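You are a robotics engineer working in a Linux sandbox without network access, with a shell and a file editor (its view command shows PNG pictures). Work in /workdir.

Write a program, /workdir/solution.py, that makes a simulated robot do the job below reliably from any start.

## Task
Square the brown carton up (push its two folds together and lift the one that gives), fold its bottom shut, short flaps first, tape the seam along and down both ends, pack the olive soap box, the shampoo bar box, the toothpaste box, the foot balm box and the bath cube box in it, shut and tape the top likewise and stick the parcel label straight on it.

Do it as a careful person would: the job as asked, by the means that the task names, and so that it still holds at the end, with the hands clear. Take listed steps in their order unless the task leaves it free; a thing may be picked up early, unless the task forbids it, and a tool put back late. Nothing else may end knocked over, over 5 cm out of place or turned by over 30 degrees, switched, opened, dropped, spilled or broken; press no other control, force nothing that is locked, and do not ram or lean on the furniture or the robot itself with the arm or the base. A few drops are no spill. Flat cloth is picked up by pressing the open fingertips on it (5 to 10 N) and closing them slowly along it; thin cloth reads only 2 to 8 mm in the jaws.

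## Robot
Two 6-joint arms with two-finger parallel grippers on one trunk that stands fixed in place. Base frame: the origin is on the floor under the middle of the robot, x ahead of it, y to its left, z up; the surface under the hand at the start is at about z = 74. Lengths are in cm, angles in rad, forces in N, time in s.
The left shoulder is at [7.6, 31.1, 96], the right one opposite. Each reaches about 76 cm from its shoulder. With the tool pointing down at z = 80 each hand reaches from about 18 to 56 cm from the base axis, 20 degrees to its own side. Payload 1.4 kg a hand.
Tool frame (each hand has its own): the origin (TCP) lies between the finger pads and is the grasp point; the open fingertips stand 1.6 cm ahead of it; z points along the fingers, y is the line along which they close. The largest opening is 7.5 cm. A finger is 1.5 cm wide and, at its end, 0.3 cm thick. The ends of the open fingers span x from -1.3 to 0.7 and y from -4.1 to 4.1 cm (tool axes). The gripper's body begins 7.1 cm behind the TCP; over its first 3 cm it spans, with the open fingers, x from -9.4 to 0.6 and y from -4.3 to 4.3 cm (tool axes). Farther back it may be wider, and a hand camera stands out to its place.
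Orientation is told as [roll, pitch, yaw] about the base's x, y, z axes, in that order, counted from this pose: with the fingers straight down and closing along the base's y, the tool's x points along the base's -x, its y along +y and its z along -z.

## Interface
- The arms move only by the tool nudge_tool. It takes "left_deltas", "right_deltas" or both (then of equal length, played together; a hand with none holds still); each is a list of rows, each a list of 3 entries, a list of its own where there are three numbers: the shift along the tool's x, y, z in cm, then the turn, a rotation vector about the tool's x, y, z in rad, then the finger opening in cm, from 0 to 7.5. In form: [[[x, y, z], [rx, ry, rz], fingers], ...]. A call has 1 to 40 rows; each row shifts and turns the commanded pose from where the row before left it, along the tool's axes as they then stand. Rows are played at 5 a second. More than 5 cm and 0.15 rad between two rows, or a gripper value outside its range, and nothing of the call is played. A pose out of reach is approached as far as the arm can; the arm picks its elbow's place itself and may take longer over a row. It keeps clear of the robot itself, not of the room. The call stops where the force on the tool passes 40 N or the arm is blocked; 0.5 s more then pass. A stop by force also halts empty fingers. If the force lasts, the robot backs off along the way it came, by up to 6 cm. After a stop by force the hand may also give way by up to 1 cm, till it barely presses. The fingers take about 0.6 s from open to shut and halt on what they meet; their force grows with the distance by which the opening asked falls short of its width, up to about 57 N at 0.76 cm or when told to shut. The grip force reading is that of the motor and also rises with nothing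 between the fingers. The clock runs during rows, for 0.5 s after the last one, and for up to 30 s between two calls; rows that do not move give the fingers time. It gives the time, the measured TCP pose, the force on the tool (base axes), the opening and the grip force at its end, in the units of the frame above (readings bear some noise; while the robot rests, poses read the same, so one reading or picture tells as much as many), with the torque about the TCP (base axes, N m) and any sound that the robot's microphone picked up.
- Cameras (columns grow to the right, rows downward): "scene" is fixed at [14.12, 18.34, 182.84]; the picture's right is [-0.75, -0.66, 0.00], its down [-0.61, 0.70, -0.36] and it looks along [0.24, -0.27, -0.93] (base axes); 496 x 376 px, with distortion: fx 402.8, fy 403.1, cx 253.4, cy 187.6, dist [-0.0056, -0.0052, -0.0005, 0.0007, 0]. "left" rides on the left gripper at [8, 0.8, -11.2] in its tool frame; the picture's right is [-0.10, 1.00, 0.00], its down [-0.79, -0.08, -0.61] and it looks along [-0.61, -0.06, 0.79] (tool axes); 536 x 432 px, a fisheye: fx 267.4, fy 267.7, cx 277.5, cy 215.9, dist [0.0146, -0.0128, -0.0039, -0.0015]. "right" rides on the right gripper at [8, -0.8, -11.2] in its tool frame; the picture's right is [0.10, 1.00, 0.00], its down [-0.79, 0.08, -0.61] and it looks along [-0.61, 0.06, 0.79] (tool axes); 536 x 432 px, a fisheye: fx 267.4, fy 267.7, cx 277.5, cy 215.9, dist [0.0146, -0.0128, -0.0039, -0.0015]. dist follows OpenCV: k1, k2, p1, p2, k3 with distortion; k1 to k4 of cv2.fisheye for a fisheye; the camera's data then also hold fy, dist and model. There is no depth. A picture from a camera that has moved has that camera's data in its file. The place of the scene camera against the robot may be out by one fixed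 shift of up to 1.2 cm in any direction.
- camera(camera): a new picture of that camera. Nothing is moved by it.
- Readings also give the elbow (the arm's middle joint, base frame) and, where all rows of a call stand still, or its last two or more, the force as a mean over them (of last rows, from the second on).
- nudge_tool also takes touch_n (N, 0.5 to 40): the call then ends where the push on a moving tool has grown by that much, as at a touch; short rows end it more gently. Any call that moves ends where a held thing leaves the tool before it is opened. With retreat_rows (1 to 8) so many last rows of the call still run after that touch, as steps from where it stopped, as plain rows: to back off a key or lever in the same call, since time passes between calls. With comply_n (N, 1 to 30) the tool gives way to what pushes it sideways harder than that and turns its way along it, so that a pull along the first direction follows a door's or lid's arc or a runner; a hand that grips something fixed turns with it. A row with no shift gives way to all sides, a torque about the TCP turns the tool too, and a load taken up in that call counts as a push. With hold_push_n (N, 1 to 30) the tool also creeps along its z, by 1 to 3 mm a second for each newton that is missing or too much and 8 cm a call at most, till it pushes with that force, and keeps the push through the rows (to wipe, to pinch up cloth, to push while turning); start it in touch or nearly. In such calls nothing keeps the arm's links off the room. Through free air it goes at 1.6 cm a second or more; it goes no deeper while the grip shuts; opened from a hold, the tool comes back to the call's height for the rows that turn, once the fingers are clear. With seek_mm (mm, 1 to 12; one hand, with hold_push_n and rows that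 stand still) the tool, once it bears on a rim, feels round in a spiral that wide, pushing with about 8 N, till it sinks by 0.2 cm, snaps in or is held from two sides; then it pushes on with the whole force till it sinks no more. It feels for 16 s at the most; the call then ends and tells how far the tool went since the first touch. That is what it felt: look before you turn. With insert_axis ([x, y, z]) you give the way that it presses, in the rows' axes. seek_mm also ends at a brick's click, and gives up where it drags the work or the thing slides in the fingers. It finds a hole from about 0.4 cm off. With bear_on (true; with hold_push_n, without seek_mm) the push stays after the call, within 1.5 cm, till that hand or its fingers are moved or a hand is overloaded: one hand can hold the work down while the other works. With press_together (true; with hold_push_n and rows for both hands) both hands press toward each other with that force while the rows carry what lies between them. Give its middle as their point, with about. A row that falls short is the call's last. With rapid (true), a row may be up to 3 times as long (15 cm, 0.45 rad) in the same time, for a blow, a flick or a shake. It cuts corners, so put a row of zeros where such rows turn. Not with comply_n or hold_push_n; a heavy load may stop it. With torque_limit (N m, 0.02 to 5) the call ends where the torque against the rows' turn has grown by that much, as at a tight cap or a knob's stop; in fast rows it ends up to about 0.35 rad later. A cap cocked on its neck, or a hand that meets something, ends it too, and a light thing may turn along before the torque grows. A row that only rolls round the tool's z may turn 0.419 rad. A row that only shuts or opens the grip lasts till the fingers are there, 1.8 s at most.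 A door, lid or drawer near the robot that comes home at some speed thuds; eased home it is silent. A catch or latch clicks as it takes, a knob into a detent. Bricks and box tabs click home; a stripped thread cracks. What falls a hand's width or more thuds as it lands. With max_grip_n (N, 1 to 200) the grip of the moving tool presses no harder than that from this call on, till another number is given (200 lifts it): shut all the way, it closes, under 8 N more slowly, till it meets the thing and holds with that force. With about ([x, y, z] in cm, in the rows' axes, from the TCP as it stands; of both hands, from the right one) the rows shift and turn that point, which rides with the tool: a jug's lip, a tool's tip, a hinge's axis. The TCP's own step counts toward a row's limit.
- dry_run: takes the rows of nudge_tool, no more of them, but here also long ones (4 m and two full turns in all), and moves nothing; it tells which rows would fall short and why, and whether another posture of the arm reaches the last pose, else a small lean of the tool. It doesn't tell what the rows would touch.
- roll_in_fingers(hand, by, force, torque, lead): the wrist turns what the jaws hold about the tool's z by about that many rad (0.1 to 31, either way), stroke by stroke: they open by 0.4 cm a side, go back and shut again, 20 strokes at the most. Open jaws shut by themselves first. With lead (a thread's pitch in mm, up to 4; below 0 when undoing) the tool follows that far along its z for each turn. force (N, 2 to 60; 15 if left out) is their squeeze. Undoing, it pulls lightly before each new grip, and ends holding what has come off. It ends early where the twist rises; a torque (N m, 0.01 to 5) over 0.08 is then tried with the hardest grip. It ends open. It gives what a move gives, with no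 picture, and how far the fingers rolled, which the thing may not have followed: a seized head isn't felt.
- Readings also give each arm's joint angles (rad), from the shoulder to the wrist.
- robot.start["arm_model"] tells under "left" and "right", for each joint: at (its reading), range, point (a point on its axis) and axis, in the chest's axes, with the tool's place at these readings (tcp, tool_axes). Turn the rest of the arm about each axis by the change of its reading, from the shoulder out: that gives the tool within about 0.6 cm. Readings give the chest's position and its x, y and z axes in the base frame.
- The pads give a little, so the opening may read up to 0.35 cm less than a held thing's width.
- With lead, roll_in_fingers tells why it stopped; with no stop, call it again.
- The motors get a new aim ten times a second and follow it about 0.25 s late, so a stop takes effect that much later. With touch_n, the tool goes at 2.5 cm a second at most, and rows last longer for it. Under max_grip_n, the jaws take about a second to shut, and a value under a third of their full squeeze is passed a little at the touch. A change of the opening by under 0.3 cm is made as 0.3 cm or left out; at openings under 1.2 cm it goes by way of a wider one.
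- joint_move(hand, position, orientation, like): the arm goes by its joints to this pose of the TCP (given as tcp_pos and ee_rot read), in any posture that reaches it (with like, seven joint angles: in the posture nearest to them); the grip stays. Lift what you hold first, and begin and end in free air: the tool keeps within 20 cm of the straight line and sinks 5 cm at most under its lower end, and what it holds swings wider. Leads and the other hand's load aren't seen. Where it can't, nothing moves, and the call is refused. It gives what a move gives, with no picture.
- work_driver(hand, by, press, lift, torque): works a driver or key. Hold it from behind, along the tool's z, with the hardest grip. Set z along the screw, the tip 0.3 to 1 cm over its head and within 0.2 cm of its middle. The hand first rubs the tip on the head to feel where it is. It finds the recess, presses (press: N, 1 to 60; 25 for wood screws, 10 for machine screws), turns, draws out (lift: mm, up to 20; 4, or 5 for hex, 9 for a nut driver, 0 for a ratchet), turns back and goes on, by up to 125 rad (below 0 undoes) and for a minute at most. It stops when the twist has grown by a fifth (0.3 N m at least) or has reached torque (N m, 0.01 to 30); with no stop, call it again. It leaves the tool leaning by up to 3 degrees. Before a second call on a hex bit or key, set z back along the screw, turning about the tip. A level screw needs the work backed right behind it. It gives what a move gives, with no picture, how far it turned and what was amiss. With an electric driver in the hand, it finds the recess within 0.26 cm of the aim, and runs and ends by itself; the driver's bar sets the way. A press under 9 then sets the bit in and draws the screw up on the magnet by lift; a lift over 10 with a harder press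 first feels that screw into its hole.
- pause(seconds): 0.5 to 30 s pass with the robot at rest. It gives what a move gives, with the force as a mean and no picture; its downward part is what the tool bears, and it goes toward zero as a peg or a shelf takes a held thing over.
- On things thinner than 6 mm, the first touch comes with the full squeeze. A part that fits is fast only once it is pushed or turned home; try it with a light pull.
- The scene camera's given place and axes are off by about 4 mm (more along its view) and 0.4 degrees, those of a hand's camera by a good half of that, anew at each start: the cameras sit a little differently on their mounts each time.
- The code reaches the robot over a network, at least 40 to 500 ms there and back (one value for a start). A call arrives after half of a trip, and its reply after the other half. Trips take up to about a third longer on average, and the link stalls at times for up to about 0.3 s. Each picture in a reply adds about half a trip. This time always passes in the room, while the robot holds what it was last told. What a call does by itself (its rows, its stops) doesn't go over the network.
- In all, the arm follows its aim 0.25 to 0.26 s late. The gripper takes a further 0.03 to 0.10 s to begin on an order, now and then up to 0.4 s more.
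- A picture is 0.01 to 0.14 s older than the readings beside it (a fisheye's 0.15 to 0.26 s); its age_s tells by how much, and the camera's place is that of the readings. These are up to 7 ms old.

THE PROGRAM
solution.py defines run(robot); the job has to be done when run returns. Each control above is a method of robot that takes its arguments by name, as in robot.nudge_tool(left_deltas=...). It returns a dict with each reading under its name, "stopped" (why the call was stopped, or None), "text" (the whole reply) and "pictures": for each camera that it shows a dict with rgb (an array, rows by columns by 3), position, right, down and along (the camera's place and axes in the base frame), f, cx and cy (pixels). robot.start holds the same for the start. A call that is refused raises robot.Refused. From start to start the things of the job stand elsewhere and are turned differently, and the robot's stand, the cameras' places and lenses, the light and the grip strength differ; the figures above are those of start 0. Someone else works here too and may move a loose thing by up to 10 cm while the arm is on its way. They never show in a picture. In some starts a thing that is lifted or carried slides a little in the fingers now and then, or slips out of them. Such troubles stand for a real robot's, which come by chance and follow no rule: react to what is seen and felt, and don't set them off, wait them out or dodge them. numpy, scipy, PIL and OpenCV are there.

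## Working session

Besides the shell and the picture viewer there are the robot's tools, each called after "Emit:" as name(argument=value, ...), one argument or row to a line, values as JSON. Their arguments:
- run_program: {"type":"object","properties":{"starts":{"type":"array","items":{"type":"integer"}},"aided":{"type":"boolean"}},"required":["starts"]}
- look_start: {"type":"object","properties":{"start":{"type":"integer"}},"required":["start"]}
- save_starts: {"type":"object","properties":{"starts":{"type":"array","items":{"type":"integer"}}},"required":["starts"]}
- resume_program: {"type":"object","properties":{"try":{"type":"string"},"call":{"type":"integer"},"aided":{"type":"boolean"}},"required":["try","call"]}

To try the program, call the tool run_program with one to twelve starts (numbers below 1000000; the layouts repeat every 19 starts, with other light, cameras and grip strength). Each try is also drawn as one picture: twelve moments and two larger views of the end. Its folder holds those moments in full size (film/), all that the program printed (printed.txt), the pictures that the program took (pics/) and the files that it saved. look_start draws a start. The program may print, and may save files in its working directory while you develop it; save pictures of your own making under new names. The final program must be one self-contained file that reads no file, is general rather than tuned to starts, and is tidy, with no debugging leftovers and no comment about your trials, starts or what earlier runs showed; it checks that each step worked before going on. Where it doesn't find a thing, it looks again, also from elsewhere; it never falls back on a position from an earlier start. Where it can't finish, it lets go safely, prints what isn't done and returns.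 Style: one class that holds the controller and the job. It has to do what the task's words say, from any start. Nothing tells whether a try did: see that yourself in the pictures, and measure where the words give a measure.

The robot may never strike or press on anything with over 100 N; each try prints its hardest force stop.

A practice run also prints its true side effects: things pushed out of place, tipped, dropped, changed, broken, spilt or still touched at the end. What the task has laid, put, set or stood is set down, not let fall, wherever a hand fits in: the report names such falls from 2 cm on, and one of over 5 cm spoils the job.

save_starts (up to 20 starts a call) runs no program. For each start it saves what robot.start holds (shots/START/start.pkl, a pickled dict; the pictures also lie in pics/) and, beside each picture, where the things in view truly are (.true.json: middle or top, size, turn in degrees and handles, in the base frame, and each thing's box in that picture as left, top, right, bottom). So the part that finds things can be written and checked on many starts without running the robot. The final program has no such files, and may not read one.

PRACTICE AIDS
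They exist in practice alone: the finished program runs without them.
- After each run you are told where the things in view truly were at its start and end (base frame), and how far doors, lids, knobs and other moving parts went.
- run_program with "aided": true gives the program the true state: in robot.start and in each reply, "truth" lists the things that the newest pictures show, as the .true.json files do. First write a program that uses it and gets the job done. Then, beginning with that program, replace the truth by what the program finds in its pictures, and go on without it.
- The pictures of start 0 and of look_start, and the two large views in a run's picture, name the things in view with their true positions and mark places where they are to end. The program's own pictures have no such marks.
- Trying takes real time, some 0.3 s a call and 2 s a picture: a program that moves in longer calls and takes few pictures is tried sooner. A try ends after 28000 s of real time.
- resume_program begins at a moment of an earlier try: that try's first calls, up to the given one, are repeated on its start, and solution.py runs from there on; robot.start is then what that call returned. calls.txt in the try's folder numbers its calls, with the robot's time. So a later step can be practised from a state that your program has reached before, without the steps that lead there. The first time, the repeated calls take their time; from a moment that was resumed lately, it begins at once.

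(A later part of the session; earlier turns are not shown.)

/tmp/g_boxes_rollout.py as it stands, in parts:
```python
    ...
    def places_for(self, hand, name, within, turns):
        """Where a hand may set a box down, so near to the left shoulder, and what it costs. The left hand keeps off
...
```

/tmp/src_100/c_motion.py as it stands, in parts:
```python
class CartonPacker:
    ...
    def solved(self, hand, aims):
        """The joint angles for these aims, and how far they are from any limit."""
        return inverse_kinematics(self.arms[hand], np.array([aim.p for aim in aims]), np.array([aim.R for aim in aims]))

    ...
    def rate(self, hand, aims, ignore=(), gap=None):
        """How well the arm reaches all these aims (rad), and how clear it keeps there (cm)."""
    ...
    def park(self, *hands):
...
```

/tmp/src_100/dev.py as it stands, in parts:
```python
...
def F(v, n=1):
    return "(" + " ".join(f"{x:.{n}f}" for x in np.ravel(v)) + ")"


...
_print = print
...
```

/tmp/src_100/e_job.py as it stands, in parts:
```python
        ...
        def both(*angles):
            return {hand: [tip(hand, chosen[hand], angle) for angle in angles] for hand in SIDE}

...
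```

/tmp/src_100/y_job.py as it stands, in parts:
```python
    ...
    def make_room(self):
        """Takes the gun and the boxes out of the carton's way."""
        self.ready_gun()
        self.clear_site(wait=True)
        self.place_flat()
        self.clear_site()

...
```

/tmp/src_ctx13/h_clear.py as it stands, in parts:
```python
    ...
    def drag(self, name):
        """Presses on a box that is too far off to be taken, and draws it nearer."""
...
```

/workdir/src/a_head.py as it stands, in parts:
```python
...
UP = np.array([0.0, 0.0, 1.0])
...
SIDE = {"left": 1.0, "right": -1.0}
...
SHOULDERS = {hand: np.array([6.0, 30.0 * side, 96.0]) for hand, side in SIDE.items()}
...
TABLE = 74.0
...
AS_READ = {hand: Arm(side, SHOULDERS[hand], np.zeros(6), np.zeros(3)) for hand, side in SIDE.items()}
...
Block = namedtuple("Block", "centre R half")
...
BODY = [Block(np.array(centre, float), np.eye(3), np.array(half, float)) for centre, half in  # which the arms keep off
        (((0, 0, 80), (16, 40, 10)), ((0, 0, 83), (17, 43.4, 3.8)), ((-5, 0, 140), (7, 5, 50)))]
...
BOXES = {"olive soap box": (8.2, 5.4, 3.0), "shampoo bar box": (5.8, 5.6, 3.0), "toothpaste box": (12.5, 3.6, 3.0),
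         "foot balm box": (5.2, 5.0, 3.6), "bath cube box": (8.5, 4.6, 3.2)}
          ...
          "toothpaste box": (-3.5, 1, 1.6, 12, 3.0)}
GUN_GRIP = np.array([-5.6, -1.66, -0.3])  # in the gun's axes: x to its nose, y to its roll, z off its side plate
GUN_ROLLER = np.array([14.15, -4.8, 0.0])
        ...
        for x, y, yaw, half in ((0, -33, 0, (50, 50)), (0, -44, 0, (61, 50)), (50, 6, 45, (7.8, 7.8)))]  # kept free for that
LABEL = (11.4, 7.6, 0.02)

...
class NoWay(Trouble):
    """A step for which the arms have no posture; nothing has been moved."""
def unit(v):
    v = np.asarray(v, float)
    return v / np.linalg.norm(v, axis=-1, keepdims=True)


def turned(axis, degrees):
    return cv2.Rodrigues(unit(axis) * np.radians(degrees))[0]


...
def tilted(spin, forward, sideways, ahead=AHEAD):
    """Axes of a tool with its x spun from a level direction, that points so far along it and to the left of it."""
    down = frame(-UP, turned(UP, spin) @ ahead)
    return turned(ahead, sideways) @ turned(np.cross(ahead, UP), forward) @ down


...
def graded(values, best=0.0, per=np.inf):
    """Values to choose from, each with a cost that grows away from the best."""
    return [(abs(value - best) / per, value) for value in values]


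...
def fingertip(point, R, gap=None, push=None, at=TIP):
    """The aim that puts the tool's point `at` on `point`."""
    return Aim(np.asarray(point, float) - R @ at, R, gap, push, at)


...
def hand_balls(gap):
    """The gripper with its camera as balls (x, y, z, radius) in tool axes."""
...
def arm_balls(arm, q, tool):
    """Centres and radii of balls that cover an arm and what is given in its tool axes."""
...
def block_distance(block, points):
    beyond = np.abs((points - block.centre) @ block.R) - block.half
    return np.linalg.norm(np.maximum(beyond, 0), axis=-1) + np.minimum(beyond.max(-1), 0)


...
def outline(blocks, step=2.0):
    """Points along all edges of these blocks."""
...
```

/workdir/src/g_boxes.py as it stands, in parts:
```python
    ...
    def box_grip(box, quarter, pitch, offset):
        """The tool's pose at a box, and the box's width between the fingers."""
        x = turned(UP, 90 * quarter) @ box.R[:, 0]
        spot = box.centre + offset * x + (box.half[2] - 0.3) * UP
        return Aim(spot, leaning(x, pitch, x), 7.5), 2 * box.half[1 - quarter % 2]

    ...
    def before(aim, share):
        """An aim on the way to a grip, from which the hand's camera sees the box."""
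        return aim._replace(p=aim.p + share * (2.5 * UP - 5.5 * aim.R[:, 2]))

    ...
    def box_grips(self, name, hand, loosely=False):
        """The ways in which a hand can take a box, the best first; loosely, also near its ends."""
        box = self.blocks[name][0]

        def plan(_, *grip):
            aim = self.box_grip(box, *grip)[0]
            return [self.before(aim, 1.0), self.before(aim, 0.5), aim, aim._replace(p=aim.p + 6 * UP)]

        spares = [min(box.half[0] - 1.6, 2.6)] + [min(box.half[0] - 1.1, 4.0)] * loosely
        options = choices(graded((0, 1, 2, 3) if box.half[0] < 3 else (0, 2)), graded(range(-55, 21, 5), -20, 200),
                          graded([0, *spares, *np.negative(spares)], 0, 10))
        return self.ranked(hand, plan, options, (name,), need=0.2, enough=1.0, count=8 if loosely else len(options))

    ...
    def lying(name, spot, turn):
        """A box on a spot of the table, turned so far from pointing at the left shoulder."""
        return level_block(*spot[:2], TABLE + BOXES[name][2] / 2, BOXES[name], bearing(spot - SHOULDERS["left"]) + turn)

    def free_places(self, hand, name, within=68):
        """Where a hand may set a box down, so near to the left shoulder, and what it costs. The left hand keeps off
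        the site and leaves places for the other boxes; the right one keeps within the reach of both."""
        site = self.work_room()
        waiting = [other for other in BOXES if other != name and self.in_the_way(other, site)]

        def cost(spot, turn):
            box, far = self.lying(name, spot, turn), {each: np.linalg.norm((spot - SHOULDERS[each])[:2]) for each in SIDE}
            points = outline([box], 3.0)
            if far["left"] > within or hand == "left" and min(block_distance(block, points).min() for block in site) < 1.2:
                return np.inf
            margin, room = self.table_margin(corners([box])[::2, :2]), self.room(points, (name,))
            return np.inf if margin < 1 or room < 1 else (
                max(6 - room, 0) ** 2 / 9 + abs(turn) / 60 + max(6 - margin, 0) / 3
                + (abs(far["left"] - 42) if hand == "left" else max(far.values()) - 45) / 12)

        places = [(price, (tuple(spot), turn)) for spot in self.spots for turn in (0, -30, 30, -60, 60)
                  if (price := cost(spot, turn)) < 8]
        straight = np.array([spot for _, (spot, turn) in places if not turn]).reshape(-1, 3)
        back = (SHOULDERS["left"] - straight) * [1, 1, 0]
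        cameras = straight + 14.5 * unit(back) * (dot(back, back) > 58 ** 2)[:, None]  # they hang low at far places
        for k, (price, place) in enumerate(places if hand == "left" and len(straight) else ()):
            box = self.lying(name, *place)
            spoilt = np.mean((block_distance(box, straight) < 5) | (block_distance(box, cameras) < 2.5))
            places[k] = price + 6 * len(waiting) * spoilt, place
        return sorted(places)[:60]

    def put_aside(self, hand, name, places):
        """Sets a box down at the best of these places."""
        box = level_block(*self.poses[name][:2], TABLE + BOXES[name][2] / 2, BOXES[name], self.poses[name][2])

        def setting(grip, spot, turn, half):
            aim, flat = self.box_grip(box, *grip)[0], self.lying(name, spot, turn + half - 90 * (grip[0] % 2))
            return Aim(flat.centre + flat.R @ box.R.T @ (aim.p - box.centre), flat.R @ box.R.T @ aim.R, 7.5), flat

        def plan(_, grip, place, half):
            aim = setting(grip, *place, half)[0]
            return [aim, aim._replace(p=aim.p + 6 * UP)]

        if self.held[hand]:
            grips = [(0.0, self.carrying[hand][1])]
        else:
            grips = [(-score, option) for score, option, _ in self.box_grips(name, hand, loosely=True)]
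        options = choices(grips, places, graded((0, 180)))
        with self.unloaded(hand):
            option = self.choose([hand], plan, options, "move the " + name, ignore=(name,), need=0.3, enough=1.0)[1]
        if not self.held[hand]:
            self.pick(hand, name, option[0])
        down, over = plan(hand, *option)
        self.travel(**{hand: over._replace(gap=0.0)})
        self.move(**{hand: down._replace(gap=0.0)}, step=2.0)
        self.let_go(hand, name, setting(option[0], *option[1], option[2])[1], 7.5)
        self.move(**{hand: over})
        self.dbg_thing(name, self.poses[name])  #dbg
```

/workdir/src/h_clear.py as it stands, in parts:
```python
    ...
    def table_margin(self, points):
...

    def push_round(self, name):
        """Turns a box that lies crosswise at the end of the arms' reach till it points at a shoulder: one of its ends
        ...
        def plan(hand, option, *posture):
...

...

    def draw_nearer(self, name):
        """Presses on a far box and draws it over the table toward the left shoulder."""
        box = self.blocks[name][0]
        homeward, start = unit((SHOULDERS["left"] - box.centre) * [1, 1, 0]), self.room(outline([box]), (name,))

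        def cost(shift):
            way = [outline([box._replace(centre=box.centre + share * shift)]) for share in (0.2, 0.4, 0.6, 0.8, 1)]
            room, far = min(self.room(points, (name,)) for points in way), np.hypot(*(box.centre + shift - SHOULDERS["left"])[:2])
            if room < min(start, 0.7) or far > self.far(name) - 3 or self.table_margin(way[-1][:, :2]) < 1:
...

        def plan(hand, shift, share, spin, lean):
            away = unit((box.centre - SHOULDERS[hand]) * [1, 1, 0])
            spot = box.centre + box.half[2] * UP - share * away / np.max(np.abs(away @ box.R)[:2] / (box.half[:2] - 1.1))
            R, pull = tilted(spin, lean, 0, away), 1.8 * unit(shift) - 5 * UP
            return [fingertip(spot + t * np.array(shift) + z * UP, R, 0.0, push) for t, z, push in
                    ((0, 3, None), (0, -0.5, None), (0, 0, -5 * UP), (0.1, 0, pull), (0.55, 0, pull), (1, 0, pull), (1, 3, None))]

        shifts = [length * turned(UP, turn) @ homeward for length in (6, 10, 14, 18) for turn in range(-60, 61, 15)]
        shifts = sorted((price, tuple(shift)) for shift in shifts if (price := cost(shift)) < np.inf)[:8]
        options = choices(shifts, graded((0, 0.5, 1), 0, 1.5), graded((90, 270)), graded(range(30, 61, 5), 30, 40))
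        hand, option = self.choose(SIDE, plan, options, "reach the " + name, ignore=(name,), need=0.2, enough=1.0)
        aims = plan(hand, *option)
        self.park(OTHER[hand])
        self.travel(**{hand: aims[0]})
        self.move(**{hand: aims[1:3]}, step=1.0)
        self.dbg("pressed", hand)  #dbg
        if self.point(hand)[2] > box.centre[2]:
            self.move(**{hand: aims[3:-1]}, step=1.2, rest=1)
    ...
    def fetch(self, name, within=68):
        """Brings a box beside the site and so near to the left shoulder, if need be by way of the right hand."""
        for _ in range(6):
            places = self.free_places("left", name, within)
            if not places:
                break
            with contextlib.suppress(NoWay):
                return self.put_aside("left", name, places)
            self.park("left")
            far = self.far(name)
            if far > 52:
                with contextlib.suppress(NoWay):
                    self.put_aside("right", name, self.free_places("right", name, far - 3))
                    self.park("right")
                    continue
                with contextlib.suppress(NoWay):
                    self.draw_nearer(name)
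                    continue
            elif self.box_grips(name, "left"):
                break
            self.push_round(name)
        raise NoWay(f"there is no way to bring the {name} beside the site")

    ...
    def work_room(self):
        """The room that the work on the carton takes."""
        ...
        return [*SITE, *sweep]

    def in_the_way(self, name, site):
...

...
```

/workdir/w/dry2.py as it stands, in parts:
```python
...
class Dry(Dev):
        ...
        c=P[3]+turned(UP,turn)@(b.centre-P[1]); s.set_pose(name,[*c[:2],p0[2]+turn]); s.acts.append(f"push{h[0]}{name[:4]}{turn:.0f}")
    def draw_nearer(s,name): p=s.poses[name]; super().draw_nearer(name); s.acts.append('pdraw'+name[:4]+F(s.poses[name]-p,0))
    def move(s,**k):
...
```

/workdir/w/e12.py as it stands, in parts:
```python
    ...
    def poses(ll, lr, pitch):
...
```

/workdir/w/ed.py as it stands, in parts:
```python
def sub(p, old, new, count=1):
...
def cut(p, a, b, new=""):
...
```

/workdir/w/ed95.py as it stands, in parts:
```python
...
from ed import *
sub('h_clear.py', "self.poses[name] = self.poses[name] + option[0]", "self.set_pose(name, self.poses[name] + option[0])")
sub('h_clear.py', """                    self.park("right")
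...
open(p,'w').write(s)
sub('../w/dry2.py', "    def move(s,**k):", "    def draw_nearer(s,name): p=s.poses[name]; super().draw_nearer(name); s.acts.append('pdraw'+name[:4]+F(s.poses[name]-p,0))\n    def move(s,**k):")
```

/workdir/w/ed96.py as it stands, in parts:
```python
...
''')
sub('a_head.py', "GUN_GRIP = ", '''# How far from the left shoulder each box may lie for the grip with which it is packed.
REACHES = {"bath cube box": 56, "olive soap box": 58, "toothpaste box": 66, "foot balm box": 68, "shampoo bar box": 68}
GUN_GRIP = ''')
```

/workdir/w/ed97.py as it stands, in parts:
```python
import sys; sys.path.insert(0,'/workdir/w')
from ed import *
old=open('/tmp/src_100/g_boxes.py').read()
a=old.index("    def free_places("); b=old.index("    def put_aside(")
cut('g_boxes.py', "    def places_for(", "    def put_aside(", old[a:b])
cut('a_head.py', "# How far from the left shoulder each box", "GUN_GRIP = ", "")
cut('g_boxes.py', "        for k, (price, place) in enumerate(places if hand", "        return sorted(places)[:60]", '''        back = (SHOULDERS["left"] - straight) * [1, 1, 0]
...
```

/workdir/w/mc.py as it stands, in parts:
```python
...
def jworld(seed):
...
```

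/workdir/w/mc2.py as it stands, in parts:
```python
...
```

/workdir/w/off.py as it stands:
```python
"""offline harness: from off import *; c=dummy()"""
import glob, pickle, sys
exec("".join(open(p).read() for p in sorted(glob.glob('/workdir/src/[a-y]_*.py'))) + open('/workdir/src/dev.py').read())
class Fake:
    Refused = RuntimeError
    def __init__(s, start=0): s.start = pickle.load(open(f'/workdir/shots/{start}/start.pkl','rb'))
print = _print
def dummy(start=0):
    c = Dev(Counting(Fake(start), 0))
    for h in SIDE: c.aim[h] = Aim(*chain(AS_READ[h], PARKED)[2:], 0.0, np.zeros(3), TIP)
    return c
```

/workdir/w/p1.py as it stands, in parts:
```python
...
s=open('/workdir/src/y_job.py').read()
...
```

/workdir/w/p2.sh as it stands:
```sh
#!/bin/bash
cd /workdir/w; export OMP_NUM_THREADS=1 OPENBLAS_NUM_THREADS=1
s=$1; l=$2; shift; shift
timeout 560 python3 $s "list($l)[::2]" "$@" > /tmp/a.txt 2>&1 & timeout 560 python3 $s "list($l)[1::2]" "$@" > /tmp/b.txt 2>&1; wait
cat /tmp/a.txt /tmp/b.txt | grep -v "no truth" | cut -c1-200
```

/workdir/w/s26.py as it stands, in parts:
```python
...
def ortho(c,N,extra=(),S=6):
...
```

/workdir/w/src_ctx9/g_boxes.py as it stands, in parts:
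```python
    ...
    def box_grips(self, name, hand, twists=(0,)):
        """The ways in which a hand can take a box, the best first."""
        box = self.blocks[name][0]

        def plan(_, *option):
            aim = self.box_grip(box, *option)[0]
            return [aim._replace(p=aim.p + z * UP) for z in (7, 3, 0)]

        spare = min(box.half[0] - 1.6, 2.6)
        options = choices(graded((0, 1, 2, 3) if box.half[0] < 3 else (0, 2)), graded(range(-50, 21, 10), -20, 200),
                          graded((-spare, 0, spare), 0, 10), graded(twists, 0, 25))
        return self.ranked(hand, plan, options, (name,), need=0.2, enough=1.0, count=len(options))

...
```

```bash
cd /workdir; cat > w/ed98.py <<'E'
import sys; sys.path.insert(0,'/workdir/w')
from ed import *
cut('g_boxes.py', "    def free_places(", "    def put_aside(", '''    def places_for(self, hand, name, within, gone):
        """Where a hand may set a box down, so near to the left shoulder, and what it costs. The left hand keeps off
        the site, the right one within the reach of both."""
        site, far = self.work_room(), {each: np.hypot(*(self.spots - SHOULDERS[each]).T[:2]) for each in SIDE}
        reach = np.maximum(*far.values()) - 45
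        if hand == "left":
            reach = np.abs(far[hand] - 42) + 30 * (far[hand] > REACHES[name])

        def cost(k, turn):
            points = outline([self.lying(name, self.spots[k], turn)], 3.0)
            if hand == "left" and min(block_distance(block, points).min() for block in site) < 1.0:
                return np.inf
            margin, room = self.table_margin(points[points[:, 2] < TABLE + 0.1, :2]), self.room(points, (name, *gone))
            return np.inf if margin < 0.5 or room < 1 else (max(6 - room, 0) ** 2 / 9 + max(6 - margin, 0) / 3 + reach[k] / 12
                                                           + abs(turn) / (60 if far[hand][k] < 58 else 12))

        places = [(cost(k, turn), (tuple(self.spots[k]), turn)) for k in np.flatnonzero(far["left"] < within)
                  for turn in (0, -30, 30, -60, 60)]
        return sorted(place for place in places if place[0] < 10)[:200]

    def free_places(self, hand, name, within=68):
        """The places for a box, each with what it costs to find places for the other boxes after it."""
        site = self.work_room()
        waiting = [other for other in BOXES if hand == "left" and other != name and self.in_the_way(other, site)]
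        own = self.places_for(hand, name, within, waiting)
        if not (own and waiting):
            return own[:60]
        names, prices, places = zip(*((each, *place) for each in (name, *waiting)
                                      for place in (own if each == name else self.places_for(hand, each, 68, [name, *waiting]))))
        grid = np.array([(x, y, TABLE + 1.5) for x in range(15, 80) for y in range(-10, 62)])
        boxes = [self.lying(each, *place) for each, place in zip(names, places)]
        taken = np.float32([block_distance(box, grid) < 0 for box in boxes])
        needed = np.float32([np.any([block_distance(block, grid) < 1 for block in self.room_at(box)], 0) for box in boxes])
        clash = needed @ taken.T + taken @ needed.T > 0
        least = np.inf
        for _ in range(100):
            blocked, total = clash[:len(own)], np.array(prices[:len(own)])
            for other in self.random.permutation(waiting):
                costs = np.where(blocked | (np.array(names) != other), 20, prices)
                best = (costs + self.random.uniform(0, 3, len(prices))).argmin(1)
                blocked, total = blocked | clash[best], total + costs[range(len(own)), best]
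            least = np.minimum(least, total)
        return sorted(zip(least, places))[:60]

    @staticmethod
    def room_at(box):
        """The room that a box and the left hand at it take. Where the hand reaches far, its camera hangs low."""
        far = np.hypot(*(box.centre - SHOULDERS["left"])[:2]) > 58
        return [box, box._replace(half=np.array([1.5, 4.3, 1.5])),
                Block(box.centre - 14.5 * far * box.R[:, 0], box.R, np.full(3, 1.5))]

''')
sub('a_head.py', "GUN_GRIP = ", '''# How far from the left shoulder each box may lie for the grip with which it is packed.
REACHES = {"bath cube box": 56, "olive soap box": 58, "toothpaste box": 66, "foot balm box": 68, "shampoo bar box": 68}
GUN_GRIP = ''')
E
w/py ed98.py; cd w; python3 mc2.py "[15]" -v 2>&1 | grep -v "e=(" | cut -c1-220 | tail -36
```

```text
   choose move the shampoo bar box [(-11.96, 'left', ((0, -20, 0), ((57.0, 30.0, 75.5), 30), 180))]
   laid[9] shampoo (57 30 -150) at (57.0 30.0 -150.0)
   choose move the toothpaste box [(-10.30, 'left', ((2, -50, 0), ((67.0, 10.0, 75.5), 0), 0))]
   laid[17] toothpa (67 10 -18) at (67.0 10.0 -18.2)
   choose move the bath cube box [(-8.46, 'left', ((0, -25, 0), ((52.0, 22.5, 75.5), -30), 180))]
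   laid[25] bath cu (52 22 141) at (52.0 22.5 140.7)
   choose move the foot balm box [(-1.12, 'right', ((2, -55, 1.5), ((42.0, 0.0, 75.5), 0), 0))]
   laid[34] foot ba (42 0 -40) at (42.0 0.0 -39.8)
   choose move the foot balm box [(-8.35, 'left', ((2, -25, 0), ((62.0, 20.0, 75.5), 0), 0))]
   laid[43] foot ba (62 20 -10) at (62.0 20.0 -10.1)
   choose move the olive soap box [(0.13, 'right', ((0, -25, 0), ((37.0, 0.0, 75.5), 0), 0))]
   laid[52] olive s (37 0 -44) at (37.0 0.0 -44.1)
   pair slide the carton -1.78 {'left': (12, 5, 180, 20), 'right': (12, 10, 180, -20)} ['(0.33 0.91)', '(0.12 0.69)']
15 15 TROUBLE c.make_room() there is no way to reach the olive soap box | push_round < push_round < fetch < clear_site r:foot r:oliv t=170 cpu=36
```

```bash
cd /workdir; cat > w/ed99.py <<'E'
import sys; sys.path.insert(0,'/workdir/w')
from ed import *
sub('g_boxes.py', "count=8 if loosely else len(options))", "count=len(options))")
E
w/py ed99.py; cd w; python3 mc2.py "[15]" -v 2>&1 | grep -v "e=(" | cut -c1-220 | tail -36
```

```text
   choose move the shampoo bar box [(-11.96, 'left', ((0, -20, 0), ((57.0, 30.0, 75.5), 30), 180))]
   laid[9] shampoo (57 30 -150) at (57.0 30.0 -150.0)
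   choose move the toothpaste box [(-10.30, 'left', ((2, -50, 0), ((67.0, 10.0, 75.5), 0), 0))]
   laid[17] toothpa (67 10 -18) at (67.0 10.0 -18.2)
   choose move the bath cube box [(-8.46, 'left', ((0, -25, 0), ((52.0, 22.5, 75.5), -30), 180))]
   laid[25] bath cu (52 22 141) at (52.0 22.5 140.7)
   choose move the foot balm box [(-1.12, 'right', ((2, -55, 1.5), ((42.0, 0.0, 75.5), 0), 0))]
   laid[34] foot ba (42 0 -40) at (42.0 0.0 -39.8)
   choose move the foot balm box [(-7.09, 'left', ((2, -55, 1.0), ((67.0, 0.0, 75.5), 0), 0))]
   laid[43] foot ba (67 0 -26) at (67.0 0.0 -26.2)
   choose move the olive soap box [(0.13, 'right', ((0, -25, 0), ((37.0, 0.0, 75.5), 0), 0))]
   laid[52] olive s (37 0 -44) at (37.0 0.0 -44.1)
   choose move the olive soap box [(-4.40, 'left', ((2, -30, 0), ((62.0, 20.0, 75.5), 0), 0))]
   laid[61] olive s (62 20 -10) at (62.0 20.0 -10.1)
   pair slide the carton -1.55 {'left': (16, 0, 180, 10), 'right': (12, 10, 180, -20)} ['(0.51 1.03)', '(0.12 0.69)']
   choose pack the shampoo bar box [(-1.20, 'left', ((0, -50, 0), 0, 0))]
      clear ['0.9 l1 (-7 -5 -6)', '0.9 l1 (-7 -5 -6)', '0.9 l1 (-7 -5 -6)', '1.0 l1 (-7 -5 -6)', '1.7 l0 (-1 5 -6)', '4.7 s0 (0 -4 1)'] tcp (-7.3 2.5 3.7)
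   changed 297.0
   choose move the foot balm box [(-4.22, 'left', ((2, -55, 0), ((57.0, 30.0, 75.5), 30), 0))]
   laid[91] foot ba (57 30 30) at (57.0 30.0 30.0)
   choose pack the foot balm box [(-1.26, 'left', ((2, -40, 0), 0, 0))]
      clear ['0.7 s0 (-7 5 -6)', '0.7 s0 (-7 5 -6)', '0.7 s0 (-7 5 -6)', '1.0 l1 (-1 -5 -6)', '1.8 l1 (-1 -5 -6)', '5.1 s0 (0 3 1)'] tcp (-7.5 -2.6 3.9)
   changed 297.0
   choose pack the olive soap box [(-3.07, 'left', ((2, -30, -2.49), 12, 0))]
      clear ['-0.5 s1 (9 0 -12)', '-0.5 s1 (9 0 -12)', '-0.5 s1 (9 0 -12)', '0.5 s1 (9 0 -12)', '2.0 l0 (-1 4 -4)', '5.1 l0 (0 3 1)'] tcp (-2.0 2.9 3.9)
   changed 297.0
   choose move the toothpaste box [(-3.80, 'left', ((2, -50, 0), ((59.5, 27.5, 75.5), -30), 0))]
   laid[132] toothpa (60 28 -33) at (59.5 27.5 -32.7)
   choose pack the bath cube box [(-2.30, 'left', ((0, -15, -2.6), 0, 0))]
      clear ['-0.0 s1 (9 0 -12)', '-0.0 s1 (9 0 -12)', '-0.0 s1 (9 0 -12)', '1.1 s1 (9 0 -12)', '2.0 l1 (-1 -4 -4)', '5.2 l1 (0 -3 1)'] tcp (-2.0 -2.6 3.4)
   changed 297.0
   choose pack the toothpaste box [(-1.41, 'left', ((2, -35, -2.6), 0, 0))]
      clear ['0.8 l0 (-1 4 -6)', '0.8 l0 (-1 4 -6)', '0.8 l0 (-1 4 -6)', '1.6 l0 (-1 4 -6)', '3.1 l0 (-0 3 -2)', '5.4 l0 (0 3 1)'] tcp (-6.1 3.0 3.1)
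   changed 297.0
15 15 ok r:foot r:oliv t=476 cpu=45
```

```bash
cd /workdir/w; ./p2.sh mc2.py "range(34,34+19*12,19)"
```

```text
34 15 ok r:oliv t=490 cpu=40
72 15 ok pdrawfoot(-16 9 0) r:oliv t=539 cpu=43
110 15 ok r:oliv t=493 cpu=39
148 15 ok r:oliv t=490 cpu=42
186 15 ok r:oliv t=489 cpu=41
224 15 ok pdrawfoot(-16 9 0) r:oliv t=540 cpu=46
53 15 ok pdrawfoot(-16 9 0) r:oliv t=478 cpu=43
91 15 ok r:foot r:oliv t=477 cpu=42
129 15 ok r:foot r:oliv t=530 cpu=44
167 15 ok r:oliv t=491 cpu=43
205 15 ok r:oliv t=492 cpu=41
243 15 ok pdrawfoot(-16 9 0) r:oliv t=477 cpu=46
```

```bash
cd /workdir/w; ./p2.sh mc2.py "[k for k in range(19,57) if k%19!=15]"
```

```text
19 0 ok t=370 cpu=16
21 2 ok t=349 cpu=15
23 4 ok t=380 cpu=17
25 6 ok r:foot t=441 cpu=25
27 8 ok t=411 cpu=23
29 10 ok pdrawoliv(0 18 0) pdrawoliv(-12 -7 0) t=450 cpu=24
31 12 ok t=341 cpu=20
33 14 ok r:foot t=432 cpu=33
36 17 ok pdrawbath(-6 -0 0) pdrawbath(-7 -7 0) t=389 cpu=26
38 0 ok t=339 cpu=18
40 2 ok t=356 cpu=14
42 4 ok t=380 cpu=16
44 6 ok r:foot t=438 cpu=28
46 8 ok t=388 cpu=23
48 10 ok pdrawoliv(0 18 0) pdrawoliv(-12 -7 0) t=441 cpu=22
50 12 ok t=391 cpu=20
52 14 ok r:foot t=397 cpu=30
55 17 ok pdrawbath(-6 -0 0) t=409 cpu=20
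20 1 ok t=403 cpu=26
22 3 ok t=348 cpu=19
24 5 ok t=384 cpu=18
26 7 TROUBLE c.make_room() there is no way to reach the olive soap box | push_round < push_round < fetch < clear_site t=86 cpu=26
28 9 ok pdrawoliv(-7 7 0) t=342 cpu=18
30 11 ok t=313 cpu=13
32 13 ok r:foot t=421 cpu=21
35 16 ok pdrawoliv(-10 -0 0) pdrawtoot(-10 15 0) t=423 cpu=23
37 18 ok [r -1.3 feeder in move] t=366 cpu=35
39 1 ok t=354 cpu=25
41 3 ok t=295 cpu=17
43 5 ok t=337 cpu=16
45 7 ok t=402 cpu=29
47 9 ok pdrawoliv(-7 7 0) pdrawoliv(-5 -4 0) pushloliv40 t=418 cpu=24
49 11 ok pushlbath20 t=402 cpu=15
51 13 ok r:foot t=418 cpu=20
54 16 ok pdrawtoot(-10 15 0) t=401 cpu=18
56 18 TROUBLE c.make_room() there is no way to reach the olive soap box | push_round < push_round < fetch < clear_site [r -1.3 feeder in move] t=127 cpu=38
```

```bash
cd /workdir/w; export OMP_NUM_THREADS=1 OPENBLAS_NUM_THREADS=1; cat > s32.py <<'E'
from mc import *
from s26 import ortho
from off import _print
seed=int(sys.argv[1]); c=jworld(seed)
try:
    c.make_room()
except Trouble as e: _print(e)
for k,v in c.poses.items(): _print(k,F(v,0), F(c.far(k)))
name=sys.argv[2]
_print([ (h,len(c.box_grips(name,h,True))) for h in SIDE], len(c.free_places("left",name)))
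ex=[("s",c.work_room())]
cv2.imwrite(f'/workdir/w/m{seed}.png',ortho(c,seed%19,ex)[100:560,100:800])
E
python3 s32.py 26 "olive soap box" -v | grep -v "e=(" | cut -c1-200 & python3 s32.py 56 "olive soap box" -v | grep -v "e=(" | cut -c1-200 > /tmp/b.txt; wait; cat /tmp/b.txt; python3 -c "
import cv2,numpy as np
cv2.imwrite('m.png',np.vstack([cv2.imread('m26.png'),cv2.imread('m56.png')]))"
```

```text
   (no truth for gun )
   choose move the tape gun [(-0.0, 'right', (array([ 37.3, -47. ,  20. ]), (20, -1, 0)))]
   laid[12] gun (37 -47 20) at (37.3 -47.0 20.0)
   choose move the toothpaste box [(-0.94, 'left', ((0, -20, 0), ((44.5, 47.5, 75.5), 0), 180))]
   laid[20] toothpa (44 48 -156) at (44.5 47.5 -155.6)
   choose move the foot balm box [(-0.58, 'left', ((1, -20, 0), ((42.0, 22.5, 75.5), 0), 180))]
   laid[28] foot ba (42 22 78) at (42.0 22.5 78.2)
   pair slide the carton -0.0 {'left': (12, 0, 180, 0), 'right': (12, 0, 180, 0)} ['(0.44 1.15)', '(0.76 1.15)']
there is no way to reach the olive soap box
feeder (56 -30 0) (78.1)
gun (37 -47 20) (83.1)
flat (41 -9 -109) (52.4)
olive soap box (21 15 146) (21.4)
shampoo bar box (35 38 32) (29.6)
toothpaste box (44 48 -156) (42.3)
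foot balm box (42 22 78) (36.8)
bath cube box (50 37 -21) (44.8)
leaflet (65 2 -2) (65.4)
[('left', 0), ('right', 23)] 60
   (no truth for gun )
   choose move the tape gun [(-0.0, 'right', (array([ 33., -56.,  10.]), (20, -1, 0)))]
   laid[12] gun (33 -56 10) at (33.0 -56.0 10.0)
   choose move the toothpaste box [(-2.78, 'left', ((2, 20, -2.6), ((39.5, 30.0, 75.5), 0), 0))]
   laid[20] toothpa (40 30 0) at (39.5 30.0 0.0)
   choose move the bath cube box [(-3.36, 'left', ((2, -20, 0), ((52.0, 20.0, 75.5), 0), 0))]
   laid[29] bath cu (52 20 -12) at (52.0 20.0 -12.3)
   choose move the shampoo bar box [(-3.39, 'left', ((2, -20, 0), ((62.0, 30.0, 75.5), 0), 0))]
   laid[37] shampoo (62 30 0) at (62.0 30.0 0.0)
   choose move the foot balm box [(-2.81, 'left', ((2, -35, 0), ((52.0, 32.5, 75.5), 0), 0))]
   laid[45] foot ba (52 32 3) at (52.0 32.5 3.1)
   pair slide the carton -0.13 {'left': (16, 0, 180, 0), 'right': (12, 0, 180, 0)} ['(0.47 1.15)', '(0.59 1.15)']
there is no way to reach the olive soap box
feeder (51 -45 0) (87.5)
gun (33 -56 10) (90.1)
flat (41 -11 -101) (53.9)
olive soap box (20 8 22) (26.0)
shampoo bar box (62 30 0) (56.0)
toothpaste box (40 30 0) (33.5)
foot balm box (52 32 3) (46.1)
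bath cube box (52 20 -12) (47.1)
leaflet (61 -13 -1) (69.8)
[('left', 0), ('right', 0)] 60
```

```bash
cd /workdir/w; export OMP_NUM_THREADS=1 OPENBLAS_NUM_THREADS=1; cat > s33.py <<'E'
from mc import *
from off import _print
for seed in eval(sys.argv[1]):
  c=jworld(seed); c.park()
  name="olive soap box"; box=c.blocks[name][0]; _print(seed, F(c.poses[name]), F(np.degrees(c.arms['left'].offsets)))
  for hand in SIDE:
   for q in (0,2):
    row=[]
    for pitch in range(-20,41,10):
        aim=c.box_grip(box,q,pitch,0)[0]
        best=max((min(r*10,9) if r<0.03 else cl, off, r) for off in (-3,-2.5,0,2.5,3) for a in [c.box_grip(box,q,pitch,off)[0]] for r,cl in [c.rate(hand,[c.before(a,1),c.before(a,.5),a,a._replace(p=a.p+6*UP)],(name,))])
        row.append(f"{pitch}:{best[0]:.1f}/{best[2]:.2f}@{best[1]}")
    _print(" ",hand,q,*row)
E
python3 s33.py "[26,56,18,7]"
```

```text
   (no truth for gun )
26 (21.1 14.8 146.0) (-1.5 -0.8 1.3 5.5 2.3 -0.7)
  left 0 -20:-6.5/0.31@-3 -10:-5.3/0.48@-3 0:-3.8/0.65@-3 10:-2.2/0.71@-3 20:-0.5/0.54@-3 30:0.1/0.38@-2.5 40:-0.3/0.19@-3
  left 2 -20:-8.5/-0.85@-3 -10:-7.8/-0.78@-3 0:-6.7/-0.67@-3 10:-5.5/-0.55@-3 20:-3.7/-0.37@-3 30:-4.7/-0.47@0 40:-10.0/-1.00@3
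  right 0 -20:0.1/0.01@2.5 -10:-1.7/0.23@-2.5 0:-0.1/0.32@-3 10:0.1/0.37@-2.5 20:1.0/0.37@0 30:0.6/0.43@0 40:-0.3/0.39@3
  right 2 -20:-0.4/0.43@3 -10:-1.4/0.38@3 0:-2.3/0.30@3 10:-1.1/-0.11@-2.5 20:0.0/0.00@3 30:-2.0/-0.20@3 40:-3.2/-0.32@3
   (no truth for gun )
56 (19.8 8.0 22.0) (-0.7 0.6 1.7 3.1 0.6 2.5)
  left 0 -20:-3.8/0.08@3 -10:-5.1/0.27@2.5 0:-5.7/0.41@3 10:-7.1/0.52@3 20:-8.2/0.64@3 30:-9.2/0.70@3 40:-10.7/0.68@3
  left 2 -20:-6.7/0.34@3 -10:-4.8/0.53@2.5 0:-3.3/0.66@0 10:-2.2/0.71@0 20:-1.3/0.71@-3 30:-0.5/0.61@-3 40:-1.3/0.49@-3
  right 0 -20:-2.0/-0.20@-3 -10:-1.0/-0.10@-3 0:-0.1/-0.01@-3 10:-0.2/-0.02@0 20:0.3/0.03@0 30:-0.1/-0.01@2.5 40:-0.1/-0.01@2.5
  right 2 -20:-7.7/0.83@-3 -10:-6.3/0.77@3 0:-4.7/0.48@-3 10:-2.8/0.22@-3 20:-1.9/-0.19@-3 30:-1.0/-0.10@3 40:-3.8/-0.38@3
   (no truth for gun )
18 (19.8 8.0 22.0) (-0.3 -0.3 1.0 -3.9 3.4 1.6)
  left 0 -20:-0.2/-0.02@2.5 -10:-3.1/0.12@3 0:-4.1/0.27@3 10:-5.3/0.38@3 20:-6.1/0.48@3 30:-7.1/0.59@3 40:-8.6/0.69@3
  left 2 -20:-6.6/0.65@-3 -10:-4.8/0.70@-3 0:-2.9/0.71@-3 10:-0.7/0.63@-3 20:0.4/0.53@-2.5 30:-0.5/0.40@-3 40:-1.3/0.26@-3
  right 0 -20:-2.4/-0.24@-3 -10:-1.4/-0.14@-3 0:-0.4/-0.04@-3 10:0.2/0.02@-3 20:-0.1/-0.01@0 30:0.2/0.02@0 40:-0.5/-0.05@2.5
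  right 2 -20:-7.1/0.85@3 -10:-5.2/0.78@3 0:-3.5/0.61@2.5 10:-2.2/0.36@0 20:-0.4/-0.04@-2.5 30:-0.2/-0.02@3 40:-4.2/-0.42@3
   (no truth for gun )
7 (21.1 14.8 146.0) (0.0 0.6 0.4 -3.1 -0.8 -1.7)
  left 0 -20:-4.1/0.46@-3 -10:-2.8/0.64@-3 0:-1.2/0.70@-3 10:0.1/0.52@-2.5 20:0.7/0.38@0 30:0.6/0.19@0 40:0.0/0.00@0
  left 2 -20:-9.0/-0.90@-3 -10:-8.6/-0.86@-3 0:-8.0/-0.80@-3 10:-7.4/-0.74@-3 20:-6.8/-0.68@-3 30:-6.0/-0.60@-3 40:-7.8/-0.78@2.5
  right 0 -20:0.2/0.02@2.5 -10:-3.3/0.24@-3 0:-1.8/0.33@-3 10:-0.2/0.39@-3 20:0.2/0.43@-2.5 30:0.6/0.43@0 40:-0.3/0.48@0
  right 2 -20:-1.8/0.48@3 -10:-2.9/0.43@3 0:-3.8/0.34@3 10:-0.8/-0.08@-2.5 20:-0.0/-0.00@3 30:-1.8/-0.18@3 40:-3.5/-0.35@3
```

```bash
cd /workdir; cat > w/ed100.py <<'E'
import sys; sys.path.insert(0,'/workdir/w')
from ed import *
cut('h_clear.py', "    def draw_nearer(", "        def plan(hand, shift, share", '''    def drag(self, name):
        """Presses on a box that lies too far or too near to be taken, and drags it toward where the left hand reaches well."""
        box = self.blocks[name][0]
        homeward, start = (HANDY - box.centre) * [1, 1, 0], self.room(outline([box]), (name,))

        def cost(shift):
            way = [outline([box._replace(centre=box.centre + share * shift)]) for share in (0.2, 0.4, 0.6, 0.8, 1)]
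            room, off = min(self.room(points, (name,)) for points in way), np.linalg.norm(homeward - shift)
            if room < min(start, 0.7) or off > np.linalg.norm(homeward) - 3 or self.table_margin(way[-1][:, :2]) < 1:
                return np.inf
            return max(off - 16, 0) / 4 + max(2.5 - room, 0) / 2 + np.linalg.norm(shift) / 20

''')
sub('h_clear.py', "length * turned(UP, turn) @ homeward for", "length * turned(UP, turn) @ unit(homeward) for")
sub('h_clear.py', "graded((90, 270)), graded(range(30, 61, 5), 30, 40))", "graded(range(60, 301, 30)), graded((-30, -15, 0, 15, *range(30, 61, 5)), 0, 40))")
cut('h_clear.py', "            far = self.far(name)\n            if far > 52:", '        raise NoWay(f"there is no way to bring', '''            far = self.far(name)
            if far < 52 and self.box_grips(name, "left"):
                break
            with contextlib.suppress(NoWay):
                self.put_aside("right", name, self.free_places("right", name, max(far - 3, 49)))
                self.park("right")
                continue
            with contextlib.suppress(NoWay):
                self.drag(name)
                continue
            self.push_round(name)
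''')
sub('a_head.py', "LABEL = (", "HANDY = np.array([42.0, 25.0, TABLE])  # where the left hand takes a box with ease\nLABEL = (")
sub('../w/dry2.py', "def draw_nearer(s,name): p=s.poses[name]; super().draw_nearer(name)", "def drag(s,name): p=s.poses[name]; super().drag(name)")
E
w/py ed100.py; cd w; ./p2.sh mc2.py "[26,56,45,37,64,75,83,94,29,35,36,47,72,53,28,54]"
```

```text
26 7 ok r:oliv t=421 cpu=24
45 7 ok r:oliv t=423 cpu=24
64 7 ok r:oliv t=352 cpu=26
83 7 ok r:oliv t=373 cpu=25
29 10 ok pdrawoliv(2 18 0) pdrawoliv(-14 -1 0) t=450 cpu=25
36 17 ok pdrawbath(-6 2 0) t=367 cpu=23
72 15 ok pdrawfoot(-15 10 0) r:oliv t=539 cpu=48
28 9 ok pdrawoliv(-8 6 0) t=343 cpu=18
56 18 TROUBLE c.make_room() there is no way to reach the olive soap box | push_round < push_round < fetch < clear_site [r -1.3 feeder in move] t=127 cpu=67
37 18 ok [r -1.3 feeder in move] t=366 cpu=33
75 18 TROUBLE c.make_room() there is no way to reach the olive soap box | push_round < push_round < fetch < clear_site [r -1.3 feeder in move] t=130 cpu=75
94 18 ok [r -1.3 feeder in move] t=420 cpu=34
35 16 ok pdrawoliv(-10 -3 0) pdrawtoot(-9 16 0) t=423 cpu=22
47 9 ok pdrawoliv(-8 6 0) pushloliv-40 t=399 cpu=23
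53 15 ok pdrawfoot(-15 10 0) r:oliv t=477 cpu=45
54 16 ok pdrawtoot(-9 16 0) t=401 cpu=20
```

```bash
cd /workdir/w; export OMP_NUM_THREADS=1 OPENBLAS_NUM_THREADS=1; cat > s34.py <<'E'
from mc import *
from off import _print
c=jworld(56); c.park()
name="olive soap box"; box=c.blocks[name][0]; hand="left"
away=unit((box.centre-SHOULDERS[hand])*[1,1,0])
for sweep in (0,25):
  for spin in range(60,301,30):
    row=[]
    for lean in (-30,-15,0,15,30):
        R=tilted(spin,lean,sweep,away); sp=box.centre+1.5*UP+2.5*box.R[:,0]
        r,cl=c.rate(hand,[fingertip(sp+z*UP,R,0.) for z in (3,-.5)],(name,)); row.append(f"{lean}:{cl:.1f}/{r:.2f}")
    _print(sweep,spin,*row)
E
python3 s34.py
```

```text
   (no truth for gun )
0 60 -30:-99.0/0.00 -15:-4.2/0.03 0:-5.3/0.06 15:-6.6/0.09 30:-7.7/0.04
0 90 -30:-3.2/0.38 -15:-4.5/0.56 0:-5.4/0.59 15:-6.4/0.39 30:-8.0/0.12
0 120 -30:-2.9/0.37 -15:-3.0/0.67 0:-4.3/0.75 15:-5.0/0.47 30:-5.7/0.20
0 150 -30:0.3/0.36 -15:-0.6/0.65 0:-1.8/0.81 15:-2.7/0.52 30:-3.7/0.25
0 180 -30:1.5/0.35 -15:-0.1/0.65 0:-2.0/0.83 15:-3.5/0.54 30:-5.6/0.26
0 210 -30:-0.6/0.36 -15:-1.2/0.65 0:-2.7/0.81 15:-5.1/0.52 30:-8.0/0.25
0 240 -30:-1.8/0.37 -15:-1.6/0.66 0:-2.3/0.75 15:-4.0/0.47 30:-6.4/0.20
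0 270 -30:-2.4/0.38 -15:-2.3/0.66 0:-1.8/0.67 15:-2.3/0.39 30:-3.8/0.13
0 300 -30:-0.3/0.10 -15:-0.7/0.13 0:-1.2/0.16 15:-1.9/0.20 30:-2.9/0.05
25 60 -30:-6.5/0.33 -15:-7.7/0.40 0:-8.9/0.39 15:-10.0/0.36 30:-10.8/0.20
25 90 -30:-6.5/0.32 -15:-8.0/0.61 0:-9.3/0.79 15:-10.2/0.53 30:-10.8/0.28
25 120 -30:-4.9/0.31 -15:-6.0/0.59 0:-7.5/0.80 15:-8.9/0.59 30:-10.1/0.33
25 150 -30:-2.4/0.29 -15:-4.0/0.58 0:-5.2/0.80 15:-6.0/0.62 30:-7.4/0.35
25 180 -30:-1.5/0.28 -15:-3.0/0.57 0:-4.5/0.80 15:-6.4/0.61 30:-7.9/0.33
25 210 -30:-3.7/0.29 -15:-4.2/0.58 0:-5.6/0.79 15:-7.8/0.57 30:-10.6/0.28
25 240 -30:-6.3/0.30 -15:-6.0/0.59 0:-6.6/0.77 15:-8.0/0.49 30:-10.2/0.21
25 270 -30:-6.0/0.22 -15:-7.1/0.28 0:-6.7/0.36 15:-7.0/0.40 30:-8.3/0.12
25 300 -30:-99.0/-0.33 -15:-99.0/-0.27 0:-99.0/-0.20 15:-99.0/-0.10 30:-5.3/0.04
```

```bash
cd /workdir/w; export OMP_NUM_THREADS=1 OPENBLAS_NUM_THREADS=1; cat > s35.py <<'E'
from mc import *
from off import _print
for seed in (56,75,26):
  c=jworld(seed); c.park()
  name="olive soap box"; box=c.blocks[name][0]; hand="left"
  for pitch in (15,20,25,30,35,40):
    a=c.box_grip(box,2 if seed!=26 else 0,pitch,-3)[0]
    q=c.solved(hand,[c.before(a,1),c.before(a,.5),a,a._replace(p=a.p+6*UP)])[0]
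    tool=hand_balls(7.5); (ce,ra),read=arm_balls(c.arms[hand],q,tool),arm_balls(AS_READ[hand],q,tool)[0]
    out=[]
    def rep(n,d):
        k=np.unravel_index(d.argmin(),d.shape); out.append(f"{n} {d.min():.1f}@{k[0]},{F(tool[k[1]-13][:3],0) if k[1]>=13 else k[1]}")
    for i,b in enumerate(BODY[:2]): rep(f"B{i}",block_distance(b,read)-ra)
    rep("table",ce[...,2]-TABLE-ra)
    for n,bl in c.blocks.items():
        if n!=name:
            d=np.min([block_distance(b,ce) for b in bl],0)-ra
            if d.min()<1.5: rep(n,d)
    own=np.linalg.norm(read[...,13:,None,:]-read[...,None,:8,:],axis=-1); out.append(f"own {((own-ra[13:,None]-ra[:8]).min()+1):.1f}")
    out.append(f"sh {(np.linalg.norm(read[...,10:,:]-SHOULDERS[hand],axis=-1)-ra[10:]).min()-7:.1f}")
    _print(seed,pitch,*out)
E
python3 s35.py
```

```text
   (no truth for gun )
56 15 B0 -1.8@2,(9 0 -12) B1 1.4@2,(9 0 -12) table 1.0@2,(-1 4 1) toothpaste box 0.6@2,(-4 4 -2) own 7.1 sh 15.6
56 20 B0 -1.3@2,(9 0 -12) B1 1.7@2,(9 0 -12) table 1.0@2,(-1 -4 1) toothpaste box 0.4@2,(-4 4 -2) own 7.0 sh 15.9
56 25 B0 -0.2@2,(9 0 -12) B1 2.0@2,(9 0 -12) table 0.9@2,(-1 -4 1) toothpaste box 0.2@2,(-4 4 -2) own 6.8 sh 16.2
56 30 B0 0.9@2,(9 0 -12) B1 2.1@3,(0 4 1) table 0.9@2,(-1 -4 1) toothpaste box -0.5@2,(-7 5 -6) own 6.7 sh 16.3
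56 35 B0 2.0@2,(9 0 -12) B1 2.0@3,(0 4 1) table 0.9@2,(-1 -4 1) toothpaste box -1.2@2,(-7 5 -6) own 6.5 sh 16.4
56 40 B0 2.9@3,(0 4 1) B1 1.9@3,(0 4 1) table 0.9@2,(-1 -4 1) toothpaste box -1.3@2,(-7 5 -6) own 6.3 sh 16.6
   (no truth for gun )
75 15 B0 -1.7@2,(9 0 -12) B1 0.8@2,(9 0 -12) table 1.0@2,(-1 -4 1) toothpaste box 0.6@2,(-4 4 -2) own 7.0 sh 15.5
75 20 B0 -0.5@2,(9 0 -12) B1 1.2@2,(9 0 -12) table 1.0@2,(-1 -4 1) toothpaste box 0.4@2,(-4 4 -2) own 6.9 sh 15.8
75 25 B0 0.6@2,(9 0 -12) B1 1.8@2,(9 0 -12) table 0.9@2,(-1 -4 1) toothpaste box 0.2@2,(-4 4 -2) own 6.8 sh 16.1
75 30 B0 1.8@2,(9 0 -12) B1 2.3@3,(0 4 1) table 0.9@2,(-1 -4 1) toothpaste box -0.5@2,(-7 5 -6) own 6.6 sh 16.3
75 35 B0 2.9@2,(9 0 -12) B1 2.2@3,(0 4 1) table 0.9@2,(-1 -4 1) toothpaste box -1.2@2,(-7 5 -6) own 6.4 sh 16.6
75 40 B0 3.1@3,(0 4 1) B1 2.1@3,(0 4 1) table 0.9@2,(-1 -4 1) toothpaste box -1.3@2,(-7 5 -6) own 6.1 sh 16.9
   (no truth for gun )
26 15 B0 -1.4@2,(9 0 -12) B1 -0.0@2,(9 0 -12) table 1.0@2,(-1 -4 1) carton -0.2@2,(-1 -4 1) short flaps 0.4@2,(-1 -4 1) long flaps 0.8@2,(-1 -4 1) own 6.7 sh 8.4
26 20 B0 -0.5@2,(9 0 -12) B1 0.3@2,(9 0 -12) table 1.0@2,(-1 -4 1) carton -0.1@2,(-1 -4 1) short flaps 0.5@2,(-1 -4 1) long flaps 0.7@2,(-1 -4 1) own 6.4 sh 9.4
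26 25 B0 0.4@2,(9 0 -12) B1 0.8@2,(9 0 -12) table 0.9@2,(-1 -4 1) carton -0.0@2,(-1 -4 1) short flaps 0.5@2,(-1 -4 1) long flaps 0.8@2,(-1 -4 1) own 6.1 sh 10.4
26 30 B0 1.3@2,(9 0 -12) B1 1.4@3,(0 -4 1) table 0.9@2,(-1 -4 1) carton 0.1@2,(-1 -4 1) short flaps 0.5@2,(-1 -4 1) long flaps 0.8@2,(-1 -4 1) own 5.8 sh 11.4
26 35 B0 2.2@2,(0 -4 1) B1 1.2@3,(0 -4 1) table 0.9@2,(-1 -4 1) carton 0.0@2,(-2 -4 0) walls 1.1@2,(-7 -5 -6) short flaps 0.6@2,(-2 -4 0) long flaps 0.8@2,(-1 -4 1) own 5.4 sh 12.5
26 40 B0 2.0@2,(0 -4 1) B1 1.1@3,(0 -4 1) table 0.9@2,(-1 -4 1) carton -0.3@2,(-7 -5 -6) walls 0.4@2,(-7 -5 -6) short flaps 0.0@2,(-7 -5 -6) long flaps 0.6@2,(-7 -5 -6) own 5.0 sh 13.6
```

```bash
cd /workdir; cat > w/ed101.py <<'E'
import sys; sys.path.insert(0,'/workdir/w')
from ed import *
sub('g_boxes.py', "graded(range(-55, 21, 5), -20, 200)", "graded(range(-55, 41, 5), -20, 200)")
sub('h_clear.py', "graded((0, 0.5, 1), 0, 1.5), graded(range(60, 301, 30)), graded((-30, -15, 0, 15, *range(30, 61, 5)), 0, 40))",
  "graded((0, 0.5, 1, -1), 0, 1.5), graded((90, 150, 180, 210, 270)),\n                          graded((-30, -15, 0, 15, *range(30, 61, 5)), 0, 40))")
E
w/py ed101.py; cd w; ./p2.sh mc2.py "[26,56,45,37,64,75,83,94,113,132,102,121]"; ./p2.sh mc2.py "range(200,230)" -m
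```

```text
26 7 ok r:oliv t=421 cpu=26
45 7 ok t=395 cpu=22
64 7 ok t=323 cpu=22
83 7 ok t=344 cpu=21
113 18 ok [r -1.3 feeder in move] t=422 cpu=33
102 7 ok t=348 cpu=20
56 18 ok [r -1.3 feeder in move] t=422 cpu=35
37 18 ok [r -1.3 feeder in move] t=366 cpu=35
75 18 ok [r -1.3 feeder in move] t=420 cpu=36
94 18 ok [r -1.3 feeder in move] t=420 cpu=35
132 18 ok [r -1.3 feeder in move] t=417 cpu=33
121 7 ok t=348 cpu=19
200 10 ok t=338 cpu=16
202 12 ok t=318 cpu=15
204 14 ok t=344 cpu=18
206 16 ok t=368 cpu=18
208 18 ok t=405 cpu=25
210 1 ok t=384 cpu=30
212 3 ok t=349 cpu=19
214 5 ok t=387 cpu=20
216 7 ok t=360 cpu=16
218 9 ok t=344 cpu=13
220 11 ok t=293 cpu=12
222 13 ok pdrawtoot(-6 0 0) t=416 cpu=22
224 15 ok r:sham t=461 cpu=40
226 17 ok pdrawoliv(-10 -2 0) r:oliv t=411 cpu=21
228 0 ok pdrawbath(-7 17 0) r:bath t=391 cpu=25
201 11 ok t=367 cpu=14
203 13 ok t=367 cpu=14
205 15 ok r:bath r:oliv r:toot t=525 cpu=51
207 17 ok t=349 cpu=12
209 0 ok pdrawoliv(-11 14 0) t=432 cpu=23
211 2 ok t=334 cpu=12
213 4 ok t=370 cpu=16
215 6 ok t=348 cpu=14
217 8 ok r:bath t=379 cpu=30
219 10 ok pdrawtoot(-6 2 0) pushltoot20 r:sham t=483 cpu=38
221 12 ok t=368 cpu=17
223 14 ok t=327 cpu=20
225 16 ok t=342 cpu=15
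227 18 ok [r -1.7 feeder in move] t=379 cpu=21
229 1 ok t=314 cpu=19
```

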